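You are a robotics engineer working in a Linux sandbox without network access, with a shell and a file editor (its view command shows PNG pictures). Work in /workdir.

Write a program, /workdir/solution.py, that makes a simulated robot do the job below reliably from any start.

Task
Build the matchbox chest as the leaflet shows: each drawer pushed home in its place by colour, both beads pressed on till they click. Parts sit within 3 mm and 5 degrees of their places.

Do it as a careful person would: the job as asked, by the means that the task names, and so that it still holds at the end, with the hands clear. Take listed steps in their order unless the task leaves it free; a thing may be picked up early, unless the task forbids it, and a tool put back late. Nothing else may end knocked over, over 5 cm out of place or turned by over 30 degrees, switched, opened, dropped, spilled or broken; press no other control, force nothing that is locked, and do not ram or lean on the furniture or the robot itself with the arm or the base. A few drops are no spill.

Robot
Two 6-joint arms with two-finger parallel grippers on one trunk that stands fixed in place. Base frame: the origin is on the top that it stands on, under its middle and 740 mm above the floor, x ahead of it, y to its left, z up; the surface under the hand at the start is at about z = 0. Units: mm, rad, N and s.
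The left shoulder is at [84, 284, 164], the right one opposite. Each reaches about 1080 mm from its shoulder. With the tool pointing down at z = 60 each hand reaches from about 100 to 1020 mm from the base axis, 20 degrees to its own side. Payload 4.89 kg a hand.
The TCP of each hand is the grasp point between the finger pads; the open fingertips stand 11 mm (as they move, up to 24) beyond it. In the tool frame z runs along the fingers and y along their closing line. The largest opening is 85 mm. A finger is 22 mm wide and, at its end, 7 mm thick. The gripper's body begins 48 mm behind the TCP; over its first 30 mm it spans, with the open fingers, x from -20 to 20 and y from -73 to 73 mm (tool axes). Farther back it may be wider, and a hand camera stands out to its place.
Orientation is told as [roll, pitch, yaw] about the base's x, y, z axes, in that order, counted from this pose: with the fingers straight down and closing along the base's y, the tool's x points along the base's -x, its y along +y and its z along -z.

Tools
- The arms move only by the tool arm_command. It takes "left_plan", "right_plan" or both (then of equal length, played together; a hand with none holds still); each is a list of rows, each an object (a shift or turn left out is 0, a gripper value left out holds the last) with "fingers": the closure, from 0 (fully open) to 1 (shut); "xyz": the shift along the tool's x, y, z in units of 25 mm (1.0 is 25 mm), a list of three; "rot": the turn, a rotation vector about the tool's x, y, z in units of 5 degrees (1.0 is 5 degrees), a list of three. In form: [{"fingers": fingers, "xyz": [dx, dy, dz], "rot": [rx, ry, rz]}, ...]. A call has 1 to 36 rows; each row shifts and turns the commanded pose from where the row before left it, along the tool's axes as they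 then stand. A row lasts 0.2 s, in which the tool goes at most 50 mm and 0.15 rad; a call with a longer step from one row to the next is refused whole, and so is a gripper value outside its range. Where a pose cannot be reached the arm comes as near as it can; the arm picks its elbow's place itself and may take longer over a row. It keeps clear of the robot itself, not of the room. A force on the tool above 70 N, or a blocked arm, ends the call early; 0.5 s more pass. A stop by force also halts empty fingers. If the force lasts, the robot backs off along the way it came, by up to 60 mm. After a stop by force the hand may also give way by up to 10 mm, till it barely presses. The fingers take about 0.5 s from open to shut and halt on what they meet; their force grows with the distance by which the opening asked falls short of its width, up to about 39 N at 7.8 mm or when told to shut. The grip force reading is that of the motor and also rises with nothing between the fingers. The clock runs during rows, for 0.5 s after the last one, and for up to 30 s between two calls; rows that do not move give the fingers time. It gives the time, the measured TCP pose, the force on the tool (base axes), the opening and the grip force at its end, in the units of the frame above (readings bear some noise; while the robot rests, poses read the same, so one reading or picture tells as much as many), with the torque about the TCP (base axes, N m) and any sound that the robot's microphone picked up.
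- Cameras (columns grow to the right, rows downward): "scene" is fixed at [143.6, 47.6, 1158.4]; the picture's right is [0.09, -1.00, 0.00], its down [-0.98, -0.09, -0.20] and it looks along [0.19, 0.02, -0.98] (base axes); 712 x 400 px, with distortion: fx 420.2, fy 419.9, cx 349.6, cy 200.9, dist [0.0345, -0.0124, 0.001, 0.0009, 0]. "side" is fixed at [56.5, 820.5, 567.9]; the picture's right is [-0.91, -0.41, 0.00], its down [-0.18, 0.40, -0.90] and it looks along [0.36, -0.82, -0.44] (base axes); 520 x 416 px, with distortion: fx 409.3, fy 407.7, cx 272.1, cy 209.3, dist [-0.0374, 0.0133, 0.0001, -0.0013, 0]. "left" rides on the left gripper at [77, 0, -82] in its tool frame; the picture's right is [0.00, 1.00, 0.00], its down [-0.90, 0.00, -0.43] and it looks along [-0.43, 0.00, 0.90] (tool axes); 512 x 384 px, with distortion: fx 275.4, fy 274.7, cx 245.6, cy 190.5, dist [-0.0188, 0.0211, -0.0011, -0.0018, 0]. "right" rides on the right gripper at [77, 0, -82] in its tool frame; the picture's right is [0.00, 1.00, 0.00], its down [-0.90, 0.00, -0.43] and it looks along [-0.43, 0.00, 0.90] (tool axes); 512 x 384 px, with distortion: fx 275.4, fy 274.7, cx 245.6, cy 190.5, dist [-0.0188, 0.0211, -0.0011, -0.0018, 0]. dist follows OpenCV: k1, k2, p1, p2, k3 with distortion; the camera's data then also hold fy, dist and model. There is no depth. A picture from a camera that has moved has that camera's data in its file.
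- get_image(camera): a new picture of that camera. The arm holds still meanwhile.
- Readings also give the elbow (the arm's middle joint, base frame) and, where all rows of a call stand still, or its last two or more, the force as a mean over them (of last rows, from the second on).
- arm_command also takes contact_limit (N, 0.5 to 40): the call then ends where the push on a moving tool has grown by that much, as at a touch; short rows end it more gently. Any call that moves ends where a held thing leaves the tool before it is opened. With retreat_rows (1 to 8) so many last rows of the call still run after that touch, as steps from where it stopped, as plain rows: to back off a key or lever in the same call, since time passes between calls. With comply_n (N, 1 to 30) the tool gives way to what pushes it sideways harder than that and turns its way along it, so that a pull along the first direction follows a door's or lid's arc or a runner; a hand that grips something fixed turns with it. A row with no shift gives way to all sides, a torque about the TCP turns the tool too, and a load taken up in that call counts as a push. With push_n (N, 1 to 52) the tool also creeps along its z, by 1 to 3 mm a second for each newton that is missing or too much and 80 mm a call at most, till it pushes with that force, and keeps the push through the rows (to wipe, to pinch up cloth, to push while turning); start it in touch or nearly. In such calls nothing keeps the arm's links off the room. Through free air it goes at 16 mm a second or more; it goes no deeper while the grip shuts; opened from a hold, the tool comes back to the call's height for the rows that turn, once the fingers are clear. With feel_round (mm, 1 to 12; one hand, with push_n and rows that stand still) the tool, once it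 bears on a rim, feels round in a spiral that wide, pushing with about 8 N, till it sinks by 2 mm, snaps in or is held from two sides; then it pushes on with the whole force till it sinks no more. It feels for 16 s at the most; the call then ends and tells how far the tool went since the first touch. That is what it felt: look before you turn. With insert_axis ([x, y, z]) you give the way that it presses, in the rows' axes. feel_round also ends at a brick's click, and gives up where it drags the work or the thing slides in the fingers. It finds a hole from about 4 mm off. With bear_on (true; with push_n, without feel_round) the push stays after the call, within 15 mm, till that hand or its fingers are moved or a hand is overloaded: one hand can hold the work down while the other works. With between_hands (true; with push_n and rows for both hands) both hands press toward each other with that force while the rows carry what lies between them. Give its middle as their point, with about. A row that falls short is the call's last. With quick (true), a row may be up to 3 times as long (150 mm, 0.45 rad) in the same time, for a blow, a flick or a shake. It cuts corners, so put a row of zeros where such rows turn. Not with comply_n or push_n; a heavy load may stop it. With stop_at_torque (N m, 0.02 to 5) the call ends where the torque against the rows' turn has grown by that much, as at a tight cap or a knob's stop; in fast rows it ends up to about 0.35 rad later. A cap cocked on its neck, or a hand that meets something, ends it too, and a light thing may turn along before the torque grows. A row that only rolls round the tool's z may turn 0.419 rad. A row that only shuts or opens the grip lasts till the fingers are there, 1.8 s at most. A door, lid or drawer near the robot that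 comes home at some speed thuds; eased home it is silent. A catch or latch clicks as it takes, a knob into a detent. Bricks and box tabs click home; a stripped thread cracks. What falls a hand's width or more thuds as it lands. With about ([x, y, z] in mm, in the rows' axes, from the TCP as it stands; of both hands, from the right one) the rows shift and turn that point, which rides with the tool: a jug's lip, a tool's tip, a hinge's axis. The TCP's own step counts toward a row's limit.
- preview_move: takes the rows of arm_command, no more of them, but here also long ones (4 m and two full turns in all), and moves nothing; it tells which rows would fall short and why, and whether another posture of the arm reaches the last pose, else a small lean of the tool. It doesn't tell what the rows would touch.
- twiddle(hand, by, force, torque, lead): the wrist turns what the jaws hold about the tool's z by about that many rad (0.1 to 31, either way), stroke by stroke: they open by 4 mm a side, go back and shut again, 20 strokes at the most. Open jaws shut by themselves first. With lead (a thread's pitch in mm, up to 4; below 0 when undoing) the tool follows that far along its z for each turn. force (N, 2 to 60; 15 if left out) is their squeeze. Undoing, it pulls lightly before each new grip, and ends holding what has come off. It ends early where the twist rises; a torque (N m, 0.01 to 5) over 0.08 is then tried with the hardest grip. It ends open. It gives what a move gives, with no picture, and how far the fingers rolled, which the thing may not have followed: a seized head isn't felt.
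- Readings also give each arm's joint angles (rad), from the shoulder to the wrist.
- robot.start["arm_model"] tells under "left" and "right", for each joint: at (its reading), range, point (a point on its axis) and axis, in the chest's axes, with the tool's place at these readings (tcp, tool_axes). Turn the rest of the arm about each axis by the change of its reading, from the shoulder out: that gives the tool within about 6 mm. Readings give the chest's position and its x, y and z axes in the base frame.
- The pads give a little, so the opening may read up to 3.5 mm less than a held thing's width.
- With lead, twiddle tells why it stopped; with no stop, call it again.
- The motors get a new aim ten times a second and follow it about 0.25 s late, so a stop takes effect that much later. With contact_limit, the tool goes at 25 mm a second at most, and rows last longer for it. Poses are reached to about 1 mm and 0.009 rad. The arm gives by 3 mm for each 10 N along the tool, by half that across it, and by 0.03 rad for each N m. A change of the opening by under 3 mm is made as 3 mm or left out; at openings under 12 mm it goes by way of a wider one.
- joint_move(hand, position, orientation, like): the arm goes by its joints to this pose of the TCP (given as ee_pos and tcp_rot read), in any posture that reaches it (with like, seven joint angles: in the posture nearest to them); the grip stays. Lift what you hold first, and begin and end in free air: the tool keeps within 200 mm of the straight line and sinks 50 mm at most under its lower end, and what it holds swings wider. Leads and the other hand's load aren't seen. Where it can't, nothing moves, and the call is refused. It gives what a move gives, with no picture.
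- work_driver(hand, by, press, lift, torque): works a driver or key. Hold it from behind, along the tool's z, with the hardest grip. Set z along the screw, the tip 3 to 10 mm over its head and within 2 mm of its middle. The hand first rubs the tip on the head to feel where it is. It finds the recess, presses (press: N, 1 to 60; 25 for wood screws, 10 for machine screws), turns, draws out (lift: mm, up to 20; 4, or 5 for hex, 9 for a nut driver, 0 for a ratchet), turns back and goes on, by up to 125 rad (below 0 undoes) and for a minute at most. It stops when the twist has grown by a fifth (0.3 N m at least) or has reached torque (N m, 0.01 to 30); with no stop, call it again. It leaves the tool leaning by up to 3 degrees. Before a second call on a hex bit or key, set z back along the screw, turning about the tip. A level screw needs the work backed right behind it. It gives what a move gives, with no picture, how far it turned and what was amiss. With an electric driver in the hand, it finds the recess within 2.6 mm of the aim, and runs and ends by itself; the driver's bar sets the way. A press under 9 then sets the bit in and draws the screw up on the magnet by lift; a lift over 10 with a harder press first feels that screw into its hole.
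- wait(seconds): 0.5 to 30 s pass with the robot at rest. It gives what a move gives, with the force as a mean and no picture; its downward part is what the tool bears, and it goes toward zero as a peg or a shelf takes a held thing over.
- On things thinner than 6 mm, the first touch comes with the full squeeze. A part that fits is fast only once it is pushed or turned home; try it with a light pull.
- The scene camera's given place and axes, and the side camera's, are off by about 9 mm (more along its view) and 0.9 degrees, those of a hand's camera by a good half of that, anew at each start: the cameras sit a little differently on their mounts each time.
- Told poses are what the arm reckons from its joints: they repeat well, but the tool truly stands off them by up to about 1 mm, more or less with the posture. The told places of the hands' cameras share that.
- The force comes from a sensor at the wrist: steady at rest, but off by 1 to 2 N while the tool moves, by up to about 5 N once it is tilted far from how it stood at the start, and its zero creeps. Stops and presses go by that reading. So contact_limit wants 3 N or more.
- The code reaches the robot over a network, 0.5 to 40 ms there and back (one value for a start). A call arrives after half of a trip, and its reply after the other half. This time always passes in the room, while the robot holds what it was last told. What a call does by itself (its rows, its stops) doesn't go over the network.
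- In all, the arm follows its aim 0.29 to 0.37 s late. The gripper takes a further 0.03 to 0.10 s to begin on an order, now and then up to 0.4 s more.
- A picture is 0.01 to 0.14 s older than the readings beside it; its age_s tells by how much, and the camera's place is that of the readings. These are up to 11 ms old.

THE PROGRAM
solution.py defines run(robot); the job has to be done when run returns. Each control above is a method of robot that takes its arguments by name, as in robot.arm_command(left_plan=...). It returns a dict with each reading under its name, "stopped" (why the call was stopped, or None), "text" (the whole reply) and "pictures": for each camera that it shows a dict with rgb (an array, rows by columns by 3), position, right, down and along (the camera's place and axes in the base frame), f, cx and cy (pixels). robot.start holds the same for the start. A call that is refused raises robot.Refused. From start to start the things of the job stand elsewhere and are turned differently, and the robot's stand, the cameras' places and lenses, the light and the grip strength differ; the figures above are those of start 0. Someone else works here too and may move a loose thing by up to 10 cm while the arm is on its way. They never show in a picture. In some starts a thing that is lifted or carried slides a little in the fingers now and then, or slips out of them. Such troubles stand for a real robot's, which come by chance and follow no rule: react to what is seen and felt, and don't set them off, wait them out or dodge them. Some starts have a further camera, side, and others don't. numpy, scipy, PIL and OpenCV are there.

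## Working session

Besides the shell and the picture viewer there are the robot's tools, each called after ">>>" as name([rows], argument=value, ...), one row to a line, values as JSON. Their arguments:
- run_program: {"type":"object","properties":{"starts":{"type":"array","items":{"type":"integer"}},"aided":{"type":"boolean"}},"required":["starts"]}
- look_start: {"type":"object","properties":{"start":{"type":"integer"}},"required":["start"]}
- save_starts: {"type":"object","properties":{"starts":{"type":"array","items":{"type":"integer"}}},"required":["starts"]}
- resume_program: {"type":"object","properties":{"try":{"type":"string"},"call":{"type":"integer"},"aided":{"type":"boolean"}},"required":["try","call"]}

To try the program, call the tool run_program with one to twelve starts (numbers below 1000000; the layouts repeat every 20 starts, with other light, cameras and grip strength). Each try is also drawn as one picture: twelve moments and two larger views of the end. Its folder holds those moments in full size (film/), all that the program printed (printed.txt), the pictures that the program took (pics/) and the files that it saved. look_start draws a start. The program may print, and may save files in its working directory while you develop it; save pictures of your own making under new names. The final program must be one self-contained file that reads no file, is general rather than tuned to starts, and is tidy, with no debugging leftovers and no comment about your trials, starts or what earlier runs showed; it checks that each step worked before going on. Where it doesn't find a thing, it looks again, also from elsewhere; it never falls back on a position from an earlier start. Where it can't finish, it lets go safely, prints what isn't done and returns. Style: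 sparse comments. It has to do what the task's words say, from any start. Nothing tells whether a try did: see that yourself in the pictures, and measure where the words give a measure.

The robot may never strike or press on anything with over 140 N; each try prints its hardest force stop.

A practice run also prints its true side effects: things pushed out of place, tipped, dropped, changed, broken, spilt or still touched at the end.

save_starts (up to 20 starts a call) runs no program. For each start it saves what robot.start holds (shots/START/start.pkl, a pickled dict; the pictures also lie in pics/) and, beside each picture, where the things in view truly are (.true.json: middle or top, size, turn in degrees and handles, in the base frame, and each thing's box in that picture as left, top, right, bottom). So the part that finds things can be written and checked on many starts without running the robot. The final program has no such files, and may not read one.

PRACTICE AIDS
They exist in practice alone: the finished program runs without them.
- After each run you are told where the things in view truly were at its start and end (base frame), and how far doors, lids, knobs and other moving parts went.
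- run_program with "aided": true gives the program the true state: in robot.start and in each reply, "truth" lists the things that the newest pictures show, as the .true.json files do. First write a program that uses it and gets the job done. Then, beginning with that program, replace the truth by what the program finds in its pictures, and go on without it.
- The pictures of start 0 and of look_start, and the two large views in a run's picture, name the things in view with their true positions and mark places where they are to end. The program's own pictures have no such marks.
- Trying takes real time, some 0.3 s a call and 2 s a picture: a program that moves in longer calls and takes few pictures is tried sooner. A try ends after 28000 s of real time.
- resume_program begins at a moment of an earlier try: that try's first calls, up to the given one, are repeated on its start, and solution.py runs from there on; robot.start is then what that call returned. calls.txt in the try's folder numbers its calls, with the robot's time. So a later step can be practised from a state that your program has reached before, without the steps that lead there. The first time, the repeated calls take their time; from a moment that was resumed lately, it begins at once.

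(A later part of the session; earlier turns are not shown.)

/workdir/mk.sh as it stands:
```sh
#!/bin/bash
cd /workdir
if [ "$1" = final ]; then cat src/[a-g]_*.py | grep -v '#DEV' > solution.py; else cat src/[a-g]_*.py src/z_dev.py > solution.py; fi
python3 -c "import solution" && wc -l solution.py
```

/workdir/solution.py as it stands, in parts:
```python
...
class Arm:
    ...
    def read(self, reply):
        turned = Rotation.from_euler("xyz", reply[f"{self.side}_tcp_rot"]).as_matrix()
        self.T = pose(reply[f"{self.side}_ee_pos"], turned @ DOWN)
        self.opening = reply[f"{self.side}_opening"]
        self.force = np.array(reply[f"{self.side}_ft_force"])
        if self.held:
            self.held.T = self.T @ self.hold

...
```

```bash
cd /workdir && cat src/f_grips.py; sed -n 1,340p src/g_task.py
```

```text
# ---------------------------------------------------------------- grips and seats

Grip = namedtuple("Grip", "cost tool width")  # tool: the hand's pose in the part's axes
Take = namedtuple("Take", "start grip opening")  # start: the part's pose
Plan = namedtuple("Plan", "arm take spin spot")  # it ends in the seat, turned by spin, or at a spot in the open

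# way: the direction in; rim, releases: distances from home at which the part meets its seat and may be let go;
# slack: how much sooner it may stop; beside: a shift that sets it on the rim; steps: of the search for the hole;
# view: yaw and lean of the hand that looks at the seat; share: of the part's edges that show there, at the least
Fitting = namedtuple("Fitting", "way rim releases slack beside spins steps view share")


class Seat:
    def __init__(self, name, pool, support, offset):
        self.name, self.pool, self.support, self.offset = name, pool, support, offset
        self.part, self.done = None, False
        self.fitting = FITTINGS[pool[0].shape]
        self.rim = self.fitting.rim or POST_TOP - offset[2, 3]
        self.entry = self.rim + 5

    @property
    def home(self):
        return self.support.part.T @ self.offset

    def short_of_home(self, distance):
        return self.home @ shift(*-distance * self.fitting.way)

    def vacate(self, T=None):
        self.part.placed, self.part.T, self.part = False, T, None

    def shortfall(self, T):
        """How far from home a part at this pose is; None if it isn't in the seat."""
        if T is not None:
            offset, way = (inv(self.home) @ T)[:3, 3], self.fitting.way
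            if norm(np.cross(offset, way)) < 3 and -4 < -offset @ way < self.rim - 3:
                return -offset @ way
        return None


def grips(point, width, yaws, leans, depths, sides=(0,), cost=0.0):
    """Fingertips by depth past the point and by side beside it; the first of each choice is liked best."""
    found = []
    for (i, yaw), lean, (j, depth), side in product(enumerate(yaws), leans, enumerate(depths), sides):
        tool = tool_pose(point, yaw, lean) @ shift(side, 0, depth - tip_length(width))
        found.append(Grip(cost + i + abs(lean - leans[0]) / 10 + j + abs(side) / (width / 4), tool, width))
    return found


ALL_ROUND = [0, *(s * a for a in range(15, 181, 15) for s in (1, -1))][:-1]
GRIPS = {
    STOREY: grips((0, 0, 13.5), 58, (-90, 90), (0, 12, -12, 25, -25, 40, -40), (4, -3), (0, 15, -15, 30, -30)),
    TOP: grips((0, 0, 4.5), 59, (-90, 90), (0, 12, -12, 25, -25), (2, -0.5, -3), (0, 15, -15, 30, -30)),
    CREST: grips((0, 0, 26), 5.2, (-90, 90), (0, 15, -15, 30, -30), (7,))
    + grips((0, 0, 10.25), 72, (0, 180), (90, -90), (1.2,), (0, 6, -6)),
    BEAD: grips((0, 0, 7), 16, (0, 180), ALL_ROUND, (4, 2), (0, 3, -3, 5, -5)),
    DRAWER: grips((-21, 0, 10), 46.4, (0,), (20, 10, 30, 0, 40), (4, 1))
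    + grips((0, 0, 10), 46.4, (0, 180), ALL_ROUND, (5, 0), (0, 12, -12), 5)
    + grips((-5.3, 0, 10), 63.9, (90, -90), ALL_ROUND, (5, 1), (0,), 7),
}
FITTINGS = {
    STOREY: Fitting(-Z, None, (0,), 8, None, (0,), (1.3, 1.3), (-90, 0), 0.4),
    TOP: Fitting(-Z, None, (0,), 8, None, (0,), (1.3, 1.3), (-90, 0), 0.4),
    CREST: Fitting(-Z, 8, (0,), 4.5, -6.5 * X, (0, 180), (0.6, 1.0), (0, 28), 0.27),
    BEAD: Fitting(-Z, 10, (2, 3.5, 5), 4, 4.7 * Y, range(0, 360, 30), (0.8, 0.8), (0, 0), 0.4),
    DRAWER: Fitting(X, 53, range(18, 31, 2), 2.5, None, (0,), (1.2, 0.9), (0, 22), 0.31),
}
NUDGES = ((0, 0), (1, 0), (-1, 0), (0, 1), (0, -1), (0, 0), (1, 1), (-1, -1), (1, -1), (-1, 1),
          (0, 0), (2, 0), (-2, 0), (0, 2), (0, -2))


# ---------------------------------------------------------------- the job

SPOT_YAWS = (0, 30, -30, 60, -60, 90, -90, 135, -135, 180)
HANDOVERS = [shift(x, 0, z) @ turn("z", yaw) for x, z in ((370, 215), (430, 260)) for yaw in (0, 20, -20, 35, -35)]
HOME, NEARLY_HOME = 1.6, 2.8  # how far short a part may be seen to sit; the second if more pushing doesn't help
LENS = np.array([77.0, 0, -82])
SURVEY = ((338, 200, 320, 0, -20, 0), (338, -50, 320, 0, -20, 0), (298, 50, 272, -80, -15, 0), (366, 18, 185, -85, 5, 0),
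          (385, -83, 190, -40, -20, 0), (291, -30, 170, 0, 22, 0), (340, -99, 175, 0, 0, 20), (339, 59, 175, 0, 0, -20),
          (385, -57, 190, 40, -20, 0), (362, -97, 185, 80, 5, 0), (327, 100, 270, 70, -15, 0), (318, 230, 230, 0, 0, 0))


def aimed(eye, target, yaw):
    """Tool pose that has the camera at eye and the target just under the fingertips in its picture."""
    d = (target - eye) @ turn("z", yaw)[:3, :3] / norm(target - eye)
    T = tool_pose((0, 0, 0), yaw, np.degrees(np.arcsin(d[0])) - 18, np.degrees(np.arctan2(d[1], -d[2])))
    T[:3, 3] = eye - apply(T, LENS)
    return T


class Builder:
    def __init__(self, robot):
        self.robot = robot
        self.world = World()
        self.left, self.right = self.arms = [Arm(robot, side, self.world) for side in ("left", "right")]
        self.arm, self.inspected, self.searches = self.right, None, 0
        world = self.world
        base = SimpleNamespace(part=world.plinth)
        storeys = [Seat(f"storey {k + 1}", world.storeys, base, shift(z=12 + 27 * k)) for k in range(3)]
        top = Seat("top", [world.top], base, shift(z=93))
        beads = [Seat(f"{side} bead", world.beads, base, shift(0, y, 102)) for side, y in (("left", POST_Y), ("right", -POST_Y))]
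        drawers = [Seat(f"{colour} drawer of {storey.name}", [d for d in world.drawers if d.colour == colour], storey, shift(-0.8, y, 2.5))
                   for storey, row in zip(storeys, LEAFLET_ROWS) for colour, y in zip(row, (BAY_Y, -BAY_Y))]
        self.seats = [*storeys, top, *beads, Seat("crest", [world.crest], top, shift(18, 0, 1)), *drawers]

    def partner(self, arm):
        return self.left if arm is self.right else self.right

    def use(self, arm):
        self.partner(arm).park()
        self.arm = arm
        return arm

    def nearest(self, point):
        """Both arms, the one on the point's side first."""
        return self.arms if point[1] > self.world.board[1, 3] + 60 else self.arms[::-1]

    # ---- looking

    def tour(self, arm):
        self.use(arm).fingers(85)
        views = []
        for x, y, z, yaw, lean, roll in SURVEY:
            if arm.go(tool_pose((x, arm.sign * (y + 90) - 90, z), arm.sign * yaw, lean, arm.sign * roll)):
                views.append(arm.picture())
        return views

    def survey(self):
        world = self.world
        for arm in self.arms:
            arm.move(shift(min(0, 380 - arm.T[0, 3])) @ arm.T)
        views, cloud = [], []
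        for arm in (self.right, self.left):
            views.append(self.tour(arm))
            cloud.append(calibrate(arm.camera, views[-1]))
            dbg('cal', arm.side, arm.camera.correction[:3, 3].round(1), len(cloud[-1]))  #DEV
        views = views[0] + views[1]
        if not world.find(world.plinth, views) and not world.find(world.plinth, self.tour(self.right)):
            raise Trouble("the plinth is not to be seen")
        world.lay_out(np.vstack(cloud))
        views += self.scan(apply(world.board, [(0, 370, 0), (0, -370, 0)]), (180, 90, -90))
        for part in world.loose:
            world.find(part, views)
            dbg('found', part)  #DEV
        for part in world.loose:
            if part.T is None:
                self.search(part)

    def look(self, arm, target, azimuth, elevation, distance):
        """A picture of the target from that side, if the hand can get there."""
        eye = target + distance * turn("yz", (-elevation, azimuth))[:3, 0]
        now = tool_angles(arm.T)[0]

        def effort(T):
            yaw, lean, roll = tool_angles(T)
            return np.hypot(lean, roll) + 0.12 * abs(wrap(yaw - now))

        poses = sorted((aimed(eye, target, yaw) for yaw in range(0, 360, 30)), key=effort)
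        for T in [T for T in poses if abs(arm.wind(T)) < 150 and T[2, 3] < 350 and arm.clearance(T) > 15][:3]:
            if arm.go(T):
                return arm.picture()
        return None

    def scan(self, places, azimuths):
        views = []
        for place in places:
            arm = self.use(self.nearest(place)[0])
            arm.fingers(85)
            views += [self.look(arm, place, azimuth, 66, 320) for azimuth in azimuths]
        return [view for view in views if view]

    def search(self, part, near=None):
        """Find a part anew: about where it was, then everywhere, each time from other sides."""
        world, part.T = self.world, None
        azimuths = np.array([180, 90, 0, -90]) + 25 * self.searches
        self.searches += 1
        areas = [apply(world.board, [(-50, y, 0) for y in (340, 130, -130, -340)])]
        if near is not None:
            areas.insert(0, [np.array([np.clip(near[0], 200, 440), near[1], 20])])
        for places in areas:
            views = self.scan(places, azimuths)
            for tumbled in {part.tumbled, True}:
                if world.find(part, views, tumbled):
                    part.tumbled = tumbled
                    return True
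        return False

    def strays(self, views):
        """Loose parts that should show in the views and don't."""
        lost = []
        for part in self.world.others():
            others = self.world.others(part)
            near = [v for v in views if not part.placed and norm(v.eye[:3, 3] - part.middle) < 300
                    and len(visible_edges(part, part.T, v, others)[0]) > (20 if part.shape is BEAD else 50)]
            if near and fit(part, part.T, near, others, (3, 1.5), (2, 2, 2, 3, 3, 3))[1] < 0.25:
                lost.append(part)
        return lost

    def examine(self, arm, part):
        """Look at a part closely from several sides, to know just how it lies; False if it is gone."""
        world, shape = self.world, part.shape
        elevation, distance = {BEAD: (52, 150), STOREY: (50, 220), TOP: (62, 220)}.get(shape, (60, 190))
        facing = heading(part.T) if shape is not BEAD else 0
        unsure = part.tumbled and shape is DRAWER
        self.use(arm).fingers(85)
        views = []
        for azimuth in facing + np.array([180, 0, 90, -90]):
            looks = (self.look(arm, part.middle, azimuth + aside, elevation - 10 * unsure + higher, distance + 4 * higher)
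                     for aside, higher in ((0, 0), (25, 0), (-25, 0), (0, 14)))
            views += islice(filter(None, looks), 1)
            plain = shape is CREST or abs(evidence(part, part.T, views, world.others(part))) > 0.25
            if len(views) > 1 and plain and not unsure:
                break
        if not views:
            raise Trouble(f"the {part.name} can't be looked at")
        up = "xyz"[np.argmax(abs(part.T[2, :3]))]
        turns = [turn(up, angle) for angle in range(0, 360, {DRAWER: 90, STOREY: 180, TOP: 180}.get(shape, 360))]
        if unsure:
            turns += [turned @ turn("x", 180) for turned in turns]
        guesses = [part.T @ shift(*shape.middle) @ turned @ shift(*-shape.middle) for turned in turns]
        score, T = world.best_of(part, guesses, views)
        found = score > 0.4
        if found:
            part.T = T
        dbg('examined', part, round(score, 2), len(views))  #DEV
        lost = [other for other in self.strays(views) if other is not part] + ([] if found else [part])
        self.recover(lost)
        return not lost

    def recover(self, lost):
        places = [part.middle for part in lost]
        for part in lost:
            dbg('lost', part)  #DEV
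            part.T = None
        for part, place in zip(lost, places):
            self.search(part, place)
            dbg('found again', part)  #DEV

    def inspect(self, arm, seat, tool=None):
        """Pictures of a seat from both sides, best with the hand turned as it will work there."""
        tool = tool_pose((0, 0, 0), *seat.fitting.view) if tool is None else tool
        target = apply(seat.home, {STOREY: 20 * Z, DRAWER: -27 * X}.get(seat.pool[0].shape, 0 * Z))
        self.use(arm).fingers(85)
        views = []
        for side in (-70, 70, 0):
            for distance in (150, 180, 210, 250):
                T = pose((0, 0, 0), tool[:3, :3])
                T[:3, 3] = target - apply(T, LENS + distance * np.array([-0.33, 0, 0.94]) + side * distance / 180 * Y)
                if arm.clearance(T) > 15 and arm.go(T):
                    views.append(arm.picture())
                    break
        self.inspected = arm, tool, seat, views
        return views

    def refit(self, views, seat, level=True):
        """Fit the chest as a whole, then the part that bears the seat, which has some play."""
        world, support = self.world, seat.support.part

        def carry(moved, T):
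            moved.T = T
            for other in self.seats:
                if other.part and other.part is not moved:
                    other.part.T = other.home

        carry(world.plinth, world.plinth.T)
        T, share = fit(world.plinth, world.plinth.T, views, world.others(), (3, 1.5, 1), (2, 2, 1, 0.01, 0.01, 1), world.stack()[1:])
        dbg('chest', T[:3, 3].round(2), round(heading(T), 2), round(share, 2))  #DEV
        if share > 0.25:
            carry(world.plinth, shift(*T[:3, 3]) @ turn("z", heading(T)))
            T, share = fit(support, support.T, views, world.others(), (1.5, 1), (0.15, 0.15, 0.01, 0.01, 0.01, 0.1))
            dbg('support', (T - support.T)[:3, 3].round(2), round(heading(T), 2), round(share, 2))  #DEV
            if level:
                T[2, 3] += BOARD_TOP - world.plinth.T[2, 3]
                world.plinth.T[2, 3] = BOARD_TOP
                carry(support, T)

    def sighting(self, seat, part, views):
        """The pose on or by its way in at which the part is seen best; None if it isn't seen there."""
        way, others = seat.fitting.way, self.world.others(part)
        probe, give = part, [*np.where(way, 10, 1), 2, 2, 2]
        if part.shape is DRAWER:
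            probe, give = Part("knob", KNOB_ALONE, None, seat.home), (10, 0.3, 0.3, 0.01, 0.01, 0.01)
        seen, best = None, seat.fitting.share
        for short in np.arange(0, seat.entry, 7):
            T, share = fit(probe, seat.short_of_home(short), views, others, (4, 2, 1), give)
            if short == 0 or share > best: dbg('verify', part.name, short, (inv(seat.home) @ T)[:3, 3].round(2), round(gap(T, seat.home)[1], 1), round(share, 2))  #DEV
            if share > best:
                seen, best = T, share + 0.05
        return seen

    # ---- planning

    def takes(self, arm, part):
        """Grips, the best first, with which the hand fits round the part as it lies."""
        options = []
        for spin, grip in product(range(0, 180, 30) if part.shape is BEAD else (0,), GRIPS[part.shape]):
            start = part.T @ turn("z", spin)
            tool = start @ grip.tool
            lean = np.degrees(np.arccos(np.clip(-tool[2, 2], -1, 1)))
            if lean < 55 and abs(tool[2, 1]) < 0.45 and abs(arm.wind(tool)) < 168:
                cost = grip.cost + max(0, lean - 25) / 5 + abs(arm.wind(tool)) / 300
                options += [(cost + k, Take(start, grip, min(85, grip.width + spare))) for k, spare in enumerate((14, 8))]
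        for _, take in sorted(options, key=lambda option: option[0]):
            tool = take.start @ take.grip.tool
            if all(arm.clearance(tool @ shift(z=-back), take.opening) > 2.4 for back in (0, 12, 28, 45)):
                if arm.clearance(tool, take.grip.width, part) > 1.8:
                    yield take

    def can_let_go(self, arm, part, tool, width):
        return abs(arm.wind(tool)) < 168 and all(arm.clearance(tool @ shift(z=-back), width + spare, part) > 2.2
                                                 for back, spare in ((0, 0), (0, 9), (45, 9)))

    def release(self, arm, part, seat, tool, width):
        """How far short of home the hand has to let go; None if it can't put the part in."""
        for short in seat.fitting.releases:
            T = seat.short_of_home(short) @ tool
            if T[2, 2] < 0.05 and self.can_let_go(arm, part, T, width):
                return short
        return None

    def blockers(self, seat):
        """Loose parts that lie where the hand and its part have to pass on their way in."""
        shape = seat.pool[0].shape
        grip = GRIPS[shape][0]
        points = np.vstack([apply(grip.tool, hand_skin(round(grip.width + 9))), shape.skin])
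        shorts = np.linspace(seat.fitting.releases[0], seat.entry + 20, 8)
        swept = np.vstack([apply(seat.short_of_home(short), points) for short in shorts])
        return [part for part in self.world.others() if not part.placed and separation(swept, [part], 5) < 4]

    def direct(self, arm, part, seat):
        """Plans to take the part straight to its seat."""
        for take in self.takes(arm, part):
            grip = take.grip

            def awkwardness(spin):
                yaw = tool_angles(seat.home @ spin @ grip.tool)[0]
                return abs(yaw + 60 * arm.sign * (grip.tool[2, 2] > -0.6)) - 10 * spin[0, 0]

            for spin in sorted((turn("z", angle) for angle in seat.fitting.spins), key=awkwardness):
                short = self.release(arm, part, seat, spin @ grip.tool, grip.width)
                if short is not None:
                    first, last = (seat.short_of_home(way) @ spin @ grip.tool for way in (seat.entry + 14, short))
                    if arm.clearance(first, grip.width, part) > 2.2 and arm.reaches(take.start @ grip.tool, last):
                        yield Plan(arm, take, spin, None)

    def spots(self, arm, part, tipped):
        """Poses in which the part may be put down: on the board, in easy reach, away from all else."""
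        world, radius = self.world, part.shape.radius
        grid = product(range(-125, 71, 10), [y for y in range(-350, 351, 10) if abs(y) > 110 + radius], (0,))
        places = apply(world.board, list(grid))[:, :2]
        own, other = (norm(places - BASES[a.side], axis=1) for a in (arm, self.partner(arm)))
        away = norm(places - part.middle[:2], axis=1)
        things = np.vstack([apply(t.T, t.shape.skin[::3])[:, :2] for t in world.others(part) + world.fixed[3:]])
        room = KDTree(things).query(places)[0] - radius
        free = (places[:, 0] > 260) & (own > 300) & (other > 440) & (room > 10) & ((away > 50) | bool(arm.held))
        poses = []
        while free.any() and len(poses) < 3 * len(SPOT_YAWS):
            place = places[free][np.argmax((np.minimum(room, 80) - 0.08 * away)[free])]
            poses += [world.rest(part.shape, place, turn("z", yaw) @ tipped) for yaw in SPOT_YAWS]
            free &= norm(places - place, axis=1) > 80
        return poses

    def can_put_down(self, arm, part, tool, width):
        return tool[2, 2] < -0.57 and abs(tool[2, 1]) < 0.2 and self.can_let_go(arm, part, tool, width)

    def staged(self, arm, part, tipped):
        """Plans to put the part down in the open, where it is better to take."""
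        spots = self.spots(arm, part, tipped)
        for take in self.takes(arm, part):
            for spot in spots:
                tool = spot @ take.grip.tool
                if self.can_put_down(arm, part, tool, take.grip.width) and arm.reaches(take.start @ take.grip.tool, tool):
                    yield Plan(arm, take, None, spot)

    def plans(self, part, seat):
        """Plans for the part, the best first; with no seat, only to move it out of the way."""
        arms = self.nearest(part.middle)
        for arm in (*arms, arms[0]) if seat else ():
            yield from self.direct(self.use(arm), part, seat)
        for tipped, arm in product(part.shape.lies, arms):
            if tipped[2, 2] > part.T[2, 2] - 0.4:
                yield from self.staged(self.use(arm), part, tipped)
        if part.shape is BEAD and part.T[2, 2] < 0.5:
            part.T = shift(*part.middle - BEAD.middle)  # it is round enough to be moved by any grip
            yield from self.plans(part, None)

    # ---- handling

    def pick(self, arm, part, take):
        """Take the part; False if it has been moved meanwhile or isn't held."""
        world, grip, part.T = self.world, take.grip, take.start
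        hover = part.T @ grip.tool @ shift(z=-45)
        self.use(arm).fingers(85 if arm.clearance(hover, 85) > 5 else take.opening)
        arm.travel(hover)
        view = arm.picture()
        turning = 0.3 if part.shape is BEAD else 1.0
        T, share = fit(part, part.T, [view], world.others(part), (5, 2, 1), (1.5, 1.5, 0.7, 0.5 * turning, 0.5 * turning, 2 * turning))
        dbg('hover', part.name, (T - part.T)[:3, 3].round(2), np.round(gap(T, part.T), 2), round(share, 2))  #DEV
        lost = [other for other in self.strays([view]) if other is not part] + ([] if share > 0.2 else [part])
        if lost:
            self.recover(lost)
            return False
        if T[2, 2] > 0.999 and abs(T[2, 3] - BOARD_TOP) < 1.5 and part.shape is not CREST:
            T = shift(*T[:2, 3], BOARD_TOP) @ turn("z", heading(T))
        part.T = T
        tool = T @ grip.tool
        arm.fingers(take.opening)
        arm.move(tool @ shift(z=-30))
        arm.feel(tool[:3, 3] - arm.aim[:3, 3], 5)
```

```bash
cd /workdir && sed -n 341,680p src/g_task.py; cat src/z_dev.py; cat show.sh
```

```text
        miss = apply(inv(arm.T), tool[:3, 3])
        dbg('down', miss.round(2), arm.force)  #DEV
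        if norm(miss) < 2.5 and arm.grab(part, shift(miss[0], 0, miss[2]) @ inv(grip.tool), grip.width):
            arm.move(shift(z=35) @ arm.T)
            return True
        dbg('not gripped', arm.opening)  #DEV
        arm.fingers(take.opening)
        arm.move(arm.T @ shift(z=-50))
        return False

    def shove(self, part):
        """With the shut fingertips, lay flat a part that stands on edge, or push one into the open."""
        points = apply(part.T, part.shape.skin)
        low, high = points[:, 2].min(), points[:, 2].max()
        things = [thing for thing in self.world.others(part) + self.world.fixed + self.world.robot
                  if apply(thing.T, thing.shape.corners)[:, 2].max() > low + 4]

        def room(way):
            gaps = [min(solid.distance(apply(inv(thing.T), points + far * way)).min()
                        for thing in things for solid in thing.shape.solids) for far in (0, 12, 25, 45)]
            return gaps[-1] - 100 * (min(gaps) < min(0, gaps[0]) - 1)

        face = part.T[:3, 0 if part.shape is CREST else 2]
        if part.shape is not BEAD and abs(face[2]) < 0.3 and part.T[2, 2] < 0.9:
            ways, height = np.outer((-1, 1), face * (1, 1, 0)), high - 10
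        else:
            ways, height = sorted(RING, key=room, reverse=True), low + 3
        for arm, way in product(self.nearest(part.middle), [way for way in ways if room(way) > -20]):
            line = (*part.middle[:2], height) - np.outer(range(10, 120, 2), way)
            behind = next(point for point in line if norm((points - point)[:, :2], axis=1).min() > 18)
            self.use(arm).fingers(0)
            for lean, yaw in product((0, 20, -20), ALL_ROUND[::3]):
                tool = tool_pose(behind + abs(lean) / 5 * Z, yaw, lean) @ shift(z=-tip_length(0))
                if (arm.clearance(tool, 0) > 2.4 and all(arm.clearance(shift(*far * way) @ tool, 0, part) > 2.4 for far in (25, 50))
                        and arm.reaches(tool) and arm.go(shift(z=30) @ tool)):
                    if not arm.feel(-30 * Z, 4):
                        arm.feel(50 * way, 8)
                        arm.move(shift(*-5 * way) @ arm.T)
                    arm.move(shift(z=45) @ arm.T)
                    dbg('shoved', part, way.round(1), yaw, lean)  #DEV
                    return self.recover([part])
        raise Trouble(f"the {part.name} is out of reach")

    def look_in_hand(self, arm):
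        """See whether the part has slid down between the fingers, and how it has turned."""
        part, view = arm.held, arm.picture()
        closing = abs(arm.hold[1, :3]) > 0.7
        give = np.r_[np.where(closing, 0.3, 3), np.where(closing, 3, 0.2)]
        seen, best = part.T, 0.12
        for swivel, reach in ((0, 2), (0, 5), (0, 10), (12, 10), (-12, 10), (24, 10), (-24, 10)):
            guess = arm.T @ shift(z=10) @ turn("y", swivel) @ shift(z=-10) @ arm.hold
            T, share = fit(part, guess, [view], (), np.geomspace(reach, 1, 4), give)
            d = inv(part.T) @ T  #DEV
            if share > best + 0.1: dbg('in hand', part.name, swivel, reach, (apply(d, part.shape.middle) - part.shape.middle).round(2), np.degrees(turn_between(np.eye(4), d)).round(2), round(share, 2))  #DEV
            if share > best + 0.1 and (apply(T, part.shape.middle) - part.middle)[2] < 2.5:
                seen, best = T, share
        if norm(apply(seen, part.shape.middle) - part.middle) > 1.6 or gap(seen, part.T)[1] > 2.2:
            dbg('SLID')  #DEV
            arm.carries_at(seen)

    def touch_rim(self, arm, seat, spin):
        """Feel how low a small part hangs in the fingers, by setting it on the rim beside its hole."""
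        part = arm.held
        arm.move(seat.short_of_home(seat.rim + 13) @ spin @ shift(*seat.fitting.beside) @ inv(arm.hold), contact_limit=7)
        if arm.feel(-17 * Z, 3):
            sunk = (part.T - seat.short_of_home(seat.rim))[2, 3]
            dbg('rim', part.name, round(sunk, 2), arm.force)  #DEV
            if abs(sunk) > 1.5:
                arm.carries_at(shift(z=-sunk) @ part.T)
        arm.move(shift(z=9) @ arm.T)

    def withdraw(self, arm):
        arm.let_go(min(85, arm.opening + 10))
        arm.move(arm.T @ shift(z=-45))

    def put_down(self, arm, spot):
        arm.travel(shift(z=22) @ spot @ inv(arm.hold))
        if FITTINGS[arm.held.shape].beside is None:
            self.look_in_hand(arm)
            arm.move(shift(z=15) @ spot @ inv(arm.hold), contact_limit=7)
        arm.feel((spot[2, 3] - arm.held.T[2, 3] - 2.5) * Z, 4)
        self.withdraw(arm)

    def set_aside(self, arm):
        """Put down what the hand holds, upright if it can be."""
        part = arm.held
        for spot in (spot for tipped in part.shape.lies for spot in self.spots(arm, part, tipped)):
            tool = spot @ inv(arm.hold)
            if self.can_put_down(arm, part, tool, arm.width) and arm.reaches(tool) and arm.go(shift(z=22) @ tool):
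                return self.put_down(arm, spot)
        arm.unload()

    def hand_over(self, giver):
        """Pass a crest that was lifted lying flat to the other hand, which takes it by its faces."""
        part, taker = giver.held, self.partner(giver)
        up, ahead = (np.array([0, -giver.sign, z]) / np.sqrt(2) for z in (1, -1))
        ahead *= np.sign(giver.hold[2, 0])
        offered = pose(R=np.c_[ahead, np.cross(up, ahead), up]) @ inv(giver.hold)
        choices = [grip for grip in GRIPS[CREST] if grip.tool[2, 2] < -0.99]
        taker.fingers(25)
        for place in HANDOVERS:
            if abs(giver.wind(place @ offered)) < 168 and giver.go(place @ offered):
                grip = min(choices, key=lambda grip: abs(taker.wind(part.T @ grip.tool)))
                tool = part.T @ grip.tool
                if taker.go(tool @ shift(z=-50)):
                    break
        else:
            raise Trouble(f"the hands can't meet to pass the {part.name}")
        taker.move(tool, contact_limit=5)
        if not taker.grab(part, inv(grip.tool), grip.width):
            self.withdraw(taker)
            taker.park()
            raise Trouble(f"the other hand didn't get hold of the {part.name}")
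        self.arm = taker
        self.withdraw(giver)
        giver.park()

    def insert(self, arm, part, seat, spin):
        """Bring the held part to its seat and slide it in as far as the fingers allow."""
        fitting, entry, home = seat.fitting, seat.entry, seat.home @ spin
        way, across = seat.home[:3, :3] @ fitting.way, np.cross(fitting.way, Y)
        arm.travel(shift(*-way * (entry + 14)) @ home @ inv(arm.hold))
        for nudge in NUDGES:
            if nudge == (0, 0) and fitting.beside is None:
                self.look_in_hand(arm)
            elif nudge == (0, 0):
                self.touch_rim(arm, seat, spin)
            short = self.release(arm, part, seat, spin @ inv(arm.hold), arm.width)
            short = fitting.releases[-1] if short is None else short
            aside = np.multiply(nudge, fitting.steps) @ (across, Y) + 1.5 * Z * (part.shape is DRAWER)
            arm.settle(shift(*aside - way * entry) @ home @ inv(arm.hold), way)
            if part.shape is DRAWER:
                idle = arm.idle_force()
                if not arm.push(way * 8, idle):
                    arm.feel(way * (entry - short - 8), 4)
            else:
                arm.feel(way * (entry - short + 1.5), 7)
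            left = (home - part.T)[:3, 3] @ way
            dbg('insert', part.name, nudge, 'left', round(left, 2), 'short', short, (part.T - home)[:3, 3].round(2), arm.force)  #DEV
            if left < min(short + fitting.slack, seat.rim - 2.5):
                return True
            arm.move(shift(*-way * (entry + 4 - left)) @ arm.T)
        return False

    def press(self, arm, seat, part, forces):
        """Press a part down with the shut fingertips; tells whether it clicked."""
        top = (-12, 0, 9) if part.shape is TOP else part.shape.corners[:, 2].max() * Z
        pressed = tool_pose(apply(seat.home, top) + tip_length(0) * Z, 0)
        high = (part.T - seat.home)[2, 3] + 25
        arm.travel(shift(z=high) @ pressed)
        arm.fingers(0)
        arm.feel(-(high + 3) * Z, 6)
        dbg('touch', (arm.T - pressed)[2, 3], arm.force)  #DEV
        clicked, entered = False, (arm.T - pressed)[2, 3] < seat.rim - 3
        for force in forces if entered else ():
            heard = arm.command([{}] * 6, push_n=force)["text"]
            dbg('press', force, (arm.T - pressed)[2, 3], arm.force)  #DEV
            clicked = "snap" in heard or "click" in heard
            if clicked:
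                break
        arm.move(shift(z=35) @ arm.T)
        return clicked

    def push_drawer(self, arm, seat, part):
        """Push the knob with the shut fingers, bit by bit; tells whether the drawer came to bear."""
        way = seat.home[:3, 0]
        pushing = seat.home @ tool_pose((-37.3, 0, 10), 0, 10) @ shift(11, 0, 5 - tip_length(0))
        out = (seat.home - part.T)[:3, 3] @ way
        arm.travel(shift(*-way * (out + 18) + 30 * Z) @ pushing)
        arm.fingers(0)
        arm.move(shift(*-way * (out + 8)) @ pushing, contact_limit=7)
        idle = arm.idle_force()
        stops = (*range(int(out) // 10 * 10, 0, -10), 3, 1, 0, -1, -2, -3)
        bears = any(arm.push(way * ((pushing - arm.aim)[:3, 3] @ way - stop), idle) for stop in stops)
        dbg('pushed', (arm.T - pushing)[:3, 3].round(2), arm.force, bears)  #DEV
        arm.feel(-way * 15, 10)
        return bears

    def check(self, arm, seat, part, lean=0):
        """Look how far the part is from home; None if it isn't in the seat."""
        seat.part, part.placed, part.T = part, True, seat.home
        views = self.inspect(arm, seat, tool_pose((0, 0, 0), *np.add(seat.fitting.view, (0, lean))))
        self.refit(views, seat, level=False)
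        seen = self.sighting(seat, part, views)
        short = seat.shortfall(seen)
        if short is None:
            seat.vacate(None if part.shape is DRAWER else seen)
        else:
            part.T = seat.short_of_home(short)
        return short

    def finish(self, arm, seat):
        """Drive the part in the seat home and look that it is."""
        part = seat.part
        for attempt in range(6):
            felt = True
            if part.shape is DRAWER:
                felt = self.push_drawer(arm, seat, part)
            elif part.shape is BEAD:
                felt = self.press(arm, seat, part, (25, 38, 50))
            elif attempt:
                self.press(arm, seat, part, (6 + 3 * attempt,))
            short = self.check(arm, seat, part)
            if part.shape is DRAWER and seat.part and short > NEARLY_HOME and not felt:
                seat.vacate()
            if not seat.part:
                arm.lost = (part, seat.home[:3, 3]) if part.T is None else None
                raise Trouble(f"the {part.name} is not in its seat")
            if short < (HOME if attempt < 3 else NEARLY_HOME) and (felt or attempt):
                seat.done = True
                return
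        raise Trouble(f"the {part.name} doesn't go home")

    def retrieve(self, arm, seat):
        """Find the part that got away; it may have fallen into its seat."""
        (part, near), arm.lost = arm.lost, None
        part.tumbled = True
        arm.move(arm.T @ shift(z=-30))
        if part in seat.pool and norm((near - seat.home[:3, 3])[:2]) < 110:
            self.check(arm, seat, part, lean=10)
        if part.T is None:
            self.search(part, near)
        dbg('found again', part)  #DEV

    def install(self, part, seat):
        """One go at putting the part in the seat; with no seat, at moving it out of the way."""
        part.tries += 1
        if part.T is None and not self.search(part):
            raise Trouble(f"a {part.name} is not to be seen")
        if not self.examine(self.nearest(part.middle)[0], part):
            return
        plan = next(self.plans(part, seat), None)
        if not plan:
            return self.shove(part)
        arm, take, spin, spot = plan
        if spot is not None:
            dbg('staging', part.name, arm.side, tool_angles(take.start @ take.grip.tool).round(), tool_angles(spot @ take.grip.tool).round(), spot[:3, 3].round(), spot[2, 2].round(1))  #DEV
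            if self.pick(arm, part, take):
                self.hand_over(arm) if part.shape is CREST and spot[2, 2] < 0.5 else self.put_down(arm, spot)
            return
        tool = seat.home @ spin @ take.grip.tool
        dbg('plan', arm.side, 'cost', round(take.grip.cost, 1), take.opening, tool_angles(take.start @ take.grip.tool).round(), tool_angles(tool).round())  #DEV
        last = self.inspected
        fresh = last and last[0] is arm and gap(last[1], tool)[1] < 25 and gap(last[2].home, seat.home)[0] < 60
        self.refit(last[3] if fresh else self.inspect(arm, seat, tool), seat)
        if not self.pick(arm, part, take):
            return
        self.inspected = None
        if not self.insert(arm, part, seat, spin):
            raise Trouble(f"the {part.name} doesn't go in")
        self.withdraw(arm)
        seat.part, part.placed = part, True

    def effort(self, part):
        take = part.T is not None and next(self.takes(self.nearest(part.middle)[0], part), None)
        return 10 * part.tries + (take.grip.cost if take else 30)

    def step(self, seat):
        """Do the next thing that the seat needs."""
        if self.arm.held:
            self.set_aside(self.arm)
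        elif self.arm.lost:
            self.retrieve(self.arm, seat)
        elif seat.part:
            self.finish(self.arm, seat)
        else:
            blockers = self.blockers(seat)
            part = min(blockers or [part for part in seat.pool if not part.placed], key=self.effort)
            self.install(part, seat if part in seat.pool and len(blockers) < 2 else None)

    def fill(self, seat):
        troubles = Counter()
        for _ in range(24):
            if seat.done or not self.arm.held and max(troubles.values(), default=0) > 3:
                break
            try:
                self.step(seat)
            except (Trouble, self.robot.Refused) as trouble:
                dbg('TROUBLE', trouble)  #DEV
                if not troubles[str(trouble)]:
                    print(f"{seat.name}: {trouble}")
                troubles[str(trouble)] += 1

    def review(self):
        """Look the whole chest over for what has come loose."""
        middle = self.seats[-3]
        views = self.inspect(self.right, middle, tool_pose((0, 0, 0), 0, 30))
        self.refit(views, middle, level=False)
        for seat in self.seats[4:]:
            if seat.done:
                short = seat.shortfall(self.sighting(seat, seat.part, views))
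                if short is None or short > HOME:
                    short = self.check(self.right, seat, seat.part)
                seat.done = short is not None and short < HOME

    def build(self):
        self.survey()
        for seat in self.seats:
            if checkpoint(self, seat): continue  #DEV
            self.fill(seat)
            if not seat.done and seat in self.seats[:4]:
                return
        for _ in range(3):
            dbg('===== review')  #DEV
            self.review()
            undone = [seat for seat in self.seats if not seat.done]
            for seat in undone:
                self.fill(seat)
            if not any(seat.done for seat in undone):
                break

    def leave(self):
        """Put down what is still held, and take the hands away."""
        for arm in self.arms:
            with suppress(Trouble, self.robot.Refused):
                if arm.held:
                    self.set_aside(arm)
            for action in (arm.unload, arm.park):
                with suppress(Trouble, self.robot.Refused):
                    action()


def run(robot):
    builder = Builder(robot)
    try:
        builder.build()
    except (Trouble, robot.Refused) as trouble:
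        print(trouble)
    builder.leave()
    missing = [seat.name for seat in builder.seats if not seat.done]
    print(f"Not done: {', '.join(missing)}." if missing else "The chest is built.")


import pickle, traceback, time, os
DEV = dict(log=[], calls=0, truth={}, b=None, t=0, lines=[])
def dbg(*a):
    out = []
    for x in a:
        if isinstance(x, Part):
            if x.T is None: x = f'{x.name} None'
            else:
                c = apply(x.T, (x.shape.corners.min(0) + x.shape.corners.max(0)) / 2)
                x = f"{x.name} {c.round(1)} y{wrap(heading(x.T) - 90):.0f} t{np.degrees(np.arccos(np.clip(x.T[2, 2], -1, 1))):.0f}"
        out.append(str(x).replace('np.float64', '').replace('\n', ' / '))
    DEV['lines'].append(f"[{DEV['calls']} {DEV['t']:.0f}s p{len(DEV['log'])}] " + ' '.join(out))
class Spy:
    def __init__(s, r): s.r = r; s.start = r.start; s.Refused = r.Refused
    def __getattr__(s, name):
        def call(**k):
            o = getattr(s.r, name)(**k); DEV['calls'] += 1; DEV['t'] = o.get('time_s', DEV['t'])
            for l in o['text'].split('\n'):
                if l.startswith('heard'): dbg('HEARD', l[:120])
            if o.get('stopped') and 'as much as was asked' not in o['stopped']: dbg('STOPPED', o['stopped'][:160])
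            if name == 'get_image':
                b = DEV['b']; arm = [a for a in b.arms if a.side == k['camera']][0]
                p = dict(o['pictures'][arm.side]); p['rgb'] = cv2.imencode('.webp', p['rgb'], [cv2.IMWRITE_WEBP_QUALITY, 101])[1]
                DEV['log'].append(dict(pic=p, cam=arm.side, T=arm.T, opening=arm.width + 2 if arm.held else arm.opening, held=b.world.loose.index(arm.held) if arm.held else None,
                    parts=[(None if q.T is None else q.T.copy(), q.placed) for q in [b.world.plinth] + b.world.loose], truth=o.get('truth'), call=DEV['calls']))
            return o
        return call
RESUME = None
def checkpoint(b, seat):
    DEV['step'] = DEV.get('step', -1) + 1
    if RESUME and DEV['step'] < RESUME['step']: return True
    dbg('=====', DEV['step'], seat.name); w = b.world
    DEV.setdefault('checks', {})[DEV['step']] = dict(step=DEV['step'], call=DEV['calls'], cams=[(a.camera.correction, a.camera.cast) for a in b.arms], board=w.board, leaflet=w.leaflet,
        parts=[(q.T, q.placed, q.tumbled) for q in [w.plinth] + w.loose], seats=[w.loose.index(s.part) if s.part else None for s in b.seats])
_survey = Builder.survey
def _resume(b):
    if not RESUME: return _survey(b)
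    w = b.world
    for a, (c, k) in zip(b.arms, RESUME['cams']): a.camera.correction, a.camera.cast = c, k
    w.plinth.T = RESUME['board']; w.lay_out(np.zeros((0, 3))); w.leaflet = RESUME['leaflet']
    for q, x in zip([w.plinth] + w.loose, RESUME['parts']): q.T, q.placed, q.tumbled = x
    for s, i in zip(b.seats, RESUME['seats']): s.part, s.done = None if i is None else w.loose[i], i is not None
    b.arm = max(b.arms, key=lambda a: gap(a.T, a.home)[0])
Builder.survey = _resume
_init = Builder.__init__
def _new(s, r): _init(s, r); DEV['b'] = s
Builder.__init__ = _new
_run = run
def run(robot):
    t0 = time.process_time()
    try: _run(Spy(robot))
    except Exception: dbg('CRASH', traceback.format_exc()[-900:]); print(DEV['lines'][-1][-200:])
    dbg('cpu', round(time.process_time() - t0))
    open('dbg.txt', 'w').write('\n'.join(DEV['lines']) + '\n')
    pickle.dump(DEV.get('checks'), open('checks.pkl', 'wb'))
    pickle.dump(dict(log=DEV['log'], cams={a.side: (a.camera.correction, a.camera.cast) for a in DEV['b'].arms}), open('log.pkl', 'wb'))
#!/bin/bash
# brief digest of runs
for r in "$@"; do for d in /workdir/runs/$r*; do echo "## $(basename $d)"; grep -a "DROP\|TROUBLE\|CRASH\|lost\|again\|STOPPED\|staging\|not gripped\|cpu\|None\|HEARD.*\(thud\|crack\)\|insert.*(-\?[12], \|insert.*, -\?[12])" $d/dbg.txt | cut -c1-${W:-170}; done; done
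```

```bash
cd /workdir && cp -r src v/src_before_tidy 2>/dev/null; ./mk.sh final && awk 'length > 120 {print FILENAME":"FNR": "length": "$0}' src/[a-g]_*.py | grep -v '#DEV'; cat ed.py; python3 - <<'E'
import ast,re
src=open('solution.py').read()
t=ast.parse(src)
names=set()
for n in ast.walk(t):
    if isinstance(n,(ast.FunctionDef,ast.ClassDef)): names.add(n.name)
    if isinstance(n,ast.Name) and isinstance(n.ctx,ast.Store): names.add(n.id)
    if isinstance(n,ast.Attribute) and isinstance(n.ctx,ast.Store): names.add(n.attr)
    if isinstance(n,ast.alias): names.add(n.asname or n.name)
    if isinstance(n,ast.arg): names.add(n.arg)
for n in sorted(names):
    if len(re.findall(r'\b'+n+r'\b',src))<2: print('unused',n)
# unused locals per function
for f in ast.walk(t):
    if isinstance(f,ast.FunctionDef):
        st={n.id for n in ast.walk(f) if isinstance(n,ast.Name) and isinstance(n.ctx,ast.Store)}|{a.arg for a in f.args.args}
        ld={n.id for n in ast.walk(f) if isinstance(n,ast.Name) and isinstance(n.ctx,ast.Load)}
        u=st-ld-{'_','self'}
        if u: print(f.name,u)
E
```

```text
1682 solution.py
src/a_geo.py:157: 122:     camera = Solid([(x, y, z) for y in (-17, 17) for x, z in ((62, -90), (89, -79), (102, -103), (76, -117), (38, -126))])
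src/a_geo.py:159: 123:     return np.vstack([s.skin(5) for s in finger_solids(opening)] + [s.skin(step) for s, step in zip(bulk, (6, 8, 12, 20))])
src/b_parts.py:85: 121: KNOB = Solid([(x, r * c, 10 + r * s) for c, s, _ in RING for x, r in ((-31, 2), (-33, 4.4), (-35.5, 4.4), (-37.3, 1.5))])
src/c_vision.py:5: 121: HUES = {"red": (-15, 11), "brown": (12, 27), "wood": (26, 64), "warm": (-10, 45), "green": (80, 165), "blue": (195, 250)}
src/c_vision.py:10: 126:     return cv2.remap(image, np.ascontiguousarray(pixels, np.float32), None, cv2.INTER_LINEAR, borderMode=cv2.BORDER_REPLICATE)
src/c_vision.py:161: 123:     chosen = np.flatnonzero(np.where(shape.hole, a > 0.3, outline | crease) & (abs((sight * shape.tangent).sum(1)) < 0.95))
src/c_vision.py:239: 132:     return cues[facing & in_sight(part, T, view, others, cues[:, :3], piece) & in_sight(part, T, view, others, cues[:, 3:6], piece)]
src/c_vision.py:270: 126:     T, share = fit(part, shift(*apply(T, BEAD.middle) - BEAD.middle), views, others, (7, 3, 1.5), (5, 5, 5, 0.01, 0.01, 0.01))
src/c_vision.py:302: 122:         matches.append(cv2.filter2D(share, -1, body / body.sum() - 0.7 * rim / rim.sum(), borderType=cv2.BORDER_CONSTANT))
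src/d_world.py:12: 134: BESIDE_BOARD = Shape([(box((-175, -35), (-700, -495), (-12, 18)), None), (box((-400, -190), (-700, -530), (-12, 85)), None)], step=50)
src/d_world.py:38: 125:         self.robot = [Part("trunk", TRUNK, None, shift())] + [Part("arm", PEDESTAL, None, shift(*p)) for p in BASES.values()]
src/d_world.py:56: 129:             b, c, a = least_squares(lambda x: cloud[:, 1:] @ x[:2] + x[2] - cloud[:, 0], [0, 0.5, a], loss="cauchy", f_scale=2).x
src/d_world.py:106: 122:             lift, a, b = linprog([1, 0, 0], -levers, points[:, 2] - ground, bounds=[(None, None), (-.4, .4), (-.4, .4)]).x
src/g_task.py:9: 121: SURVEY = ((338, 200, 320, 0, -20, 0), (338, -50, 320, 0, -20, 0), (298, 50, 272, -80, -15, 0), (366, 18, 185, -85, 5, 0),
src/g_task.py:32: 129:         beads = [Seat(f"{side} bead", world.beads, base, shift(0, y, 102)) for side, y in (("left", POST_Y), ("right", -POST_Y))]
src/g_task.py:33: 139:         drawers = [Seat(f"{colour} drawer of {storey.name}", [d for d in world.drawers if d.colour == colour], storey, shift(-0.8, y, 2.5))
src/g_task.py:139: 122:             looks = (self.look(arm, part.middle, azimuth + aside, elevation - 10 * unsure + higher, distance + 4 * higher)
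src/g_task.py:197: 133:         T, share = fit(world.plinth, world.plinth.T, views, world.others(), (3, 1.5, 1), (2, 2, 1, 0.01, 0.01, 1), world.stack()[1:])
src/g_task.py:233: 122:                 options += [(cost + k, Take(start, grip, min(85, grip.width + spare))) for k, spare in enumerate((14, 8))]
src/g_task.py:303: 122:                 if self.can_put_down(arm, part, tool, take.grip.width) and arm.reaches(take.start @ take.grip.tool, tool):
src/g_task.py:328: 135:         T, share = fit(part, part.T, [view], world.others(part), (5, 2, 1), (1.5, 1.5, 0.7, 0.5 * turning, 0.5 * turning, 2 * turning))
src/g_task.py:374: 132:                 if (arm.clearance(tool, 0) > 2.4 and all(arm.clearance(shift(*far * way) @ tool, 0, part) > 2.4 for far in (25, 50))
src/g_task.py:404: 121:         arm.move(seat.short_of_home(seat.rim + 13) @ spin @ shift(*seat.fitting.beside) @ inv(arm.hold), contact_limit=7)
def sub(f,a,b,n=1):
    s=open('/workdir/src/'+f).read();assert s.count(a)>=1,(f,a);assert n==0 or s.count(a)==n,(f,a,s.count(a));open('/workdir/src/'+f,'w').write(s.replace(a,b))
def between(f,a,b,new):
    s=open('/workdir/src/'+f).read();i=s.index(a);j=s.index(b,i) if b else len(s);open('/workdir/src/'+f,'w').write(s[:i]+new+s[j:])
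A,B,C,D,E_,F,G='a_geo.py','b_parts.py','c_vision.py','d_world.py','e_arm.py','f_grips.py','g_task.py'
unused run
```

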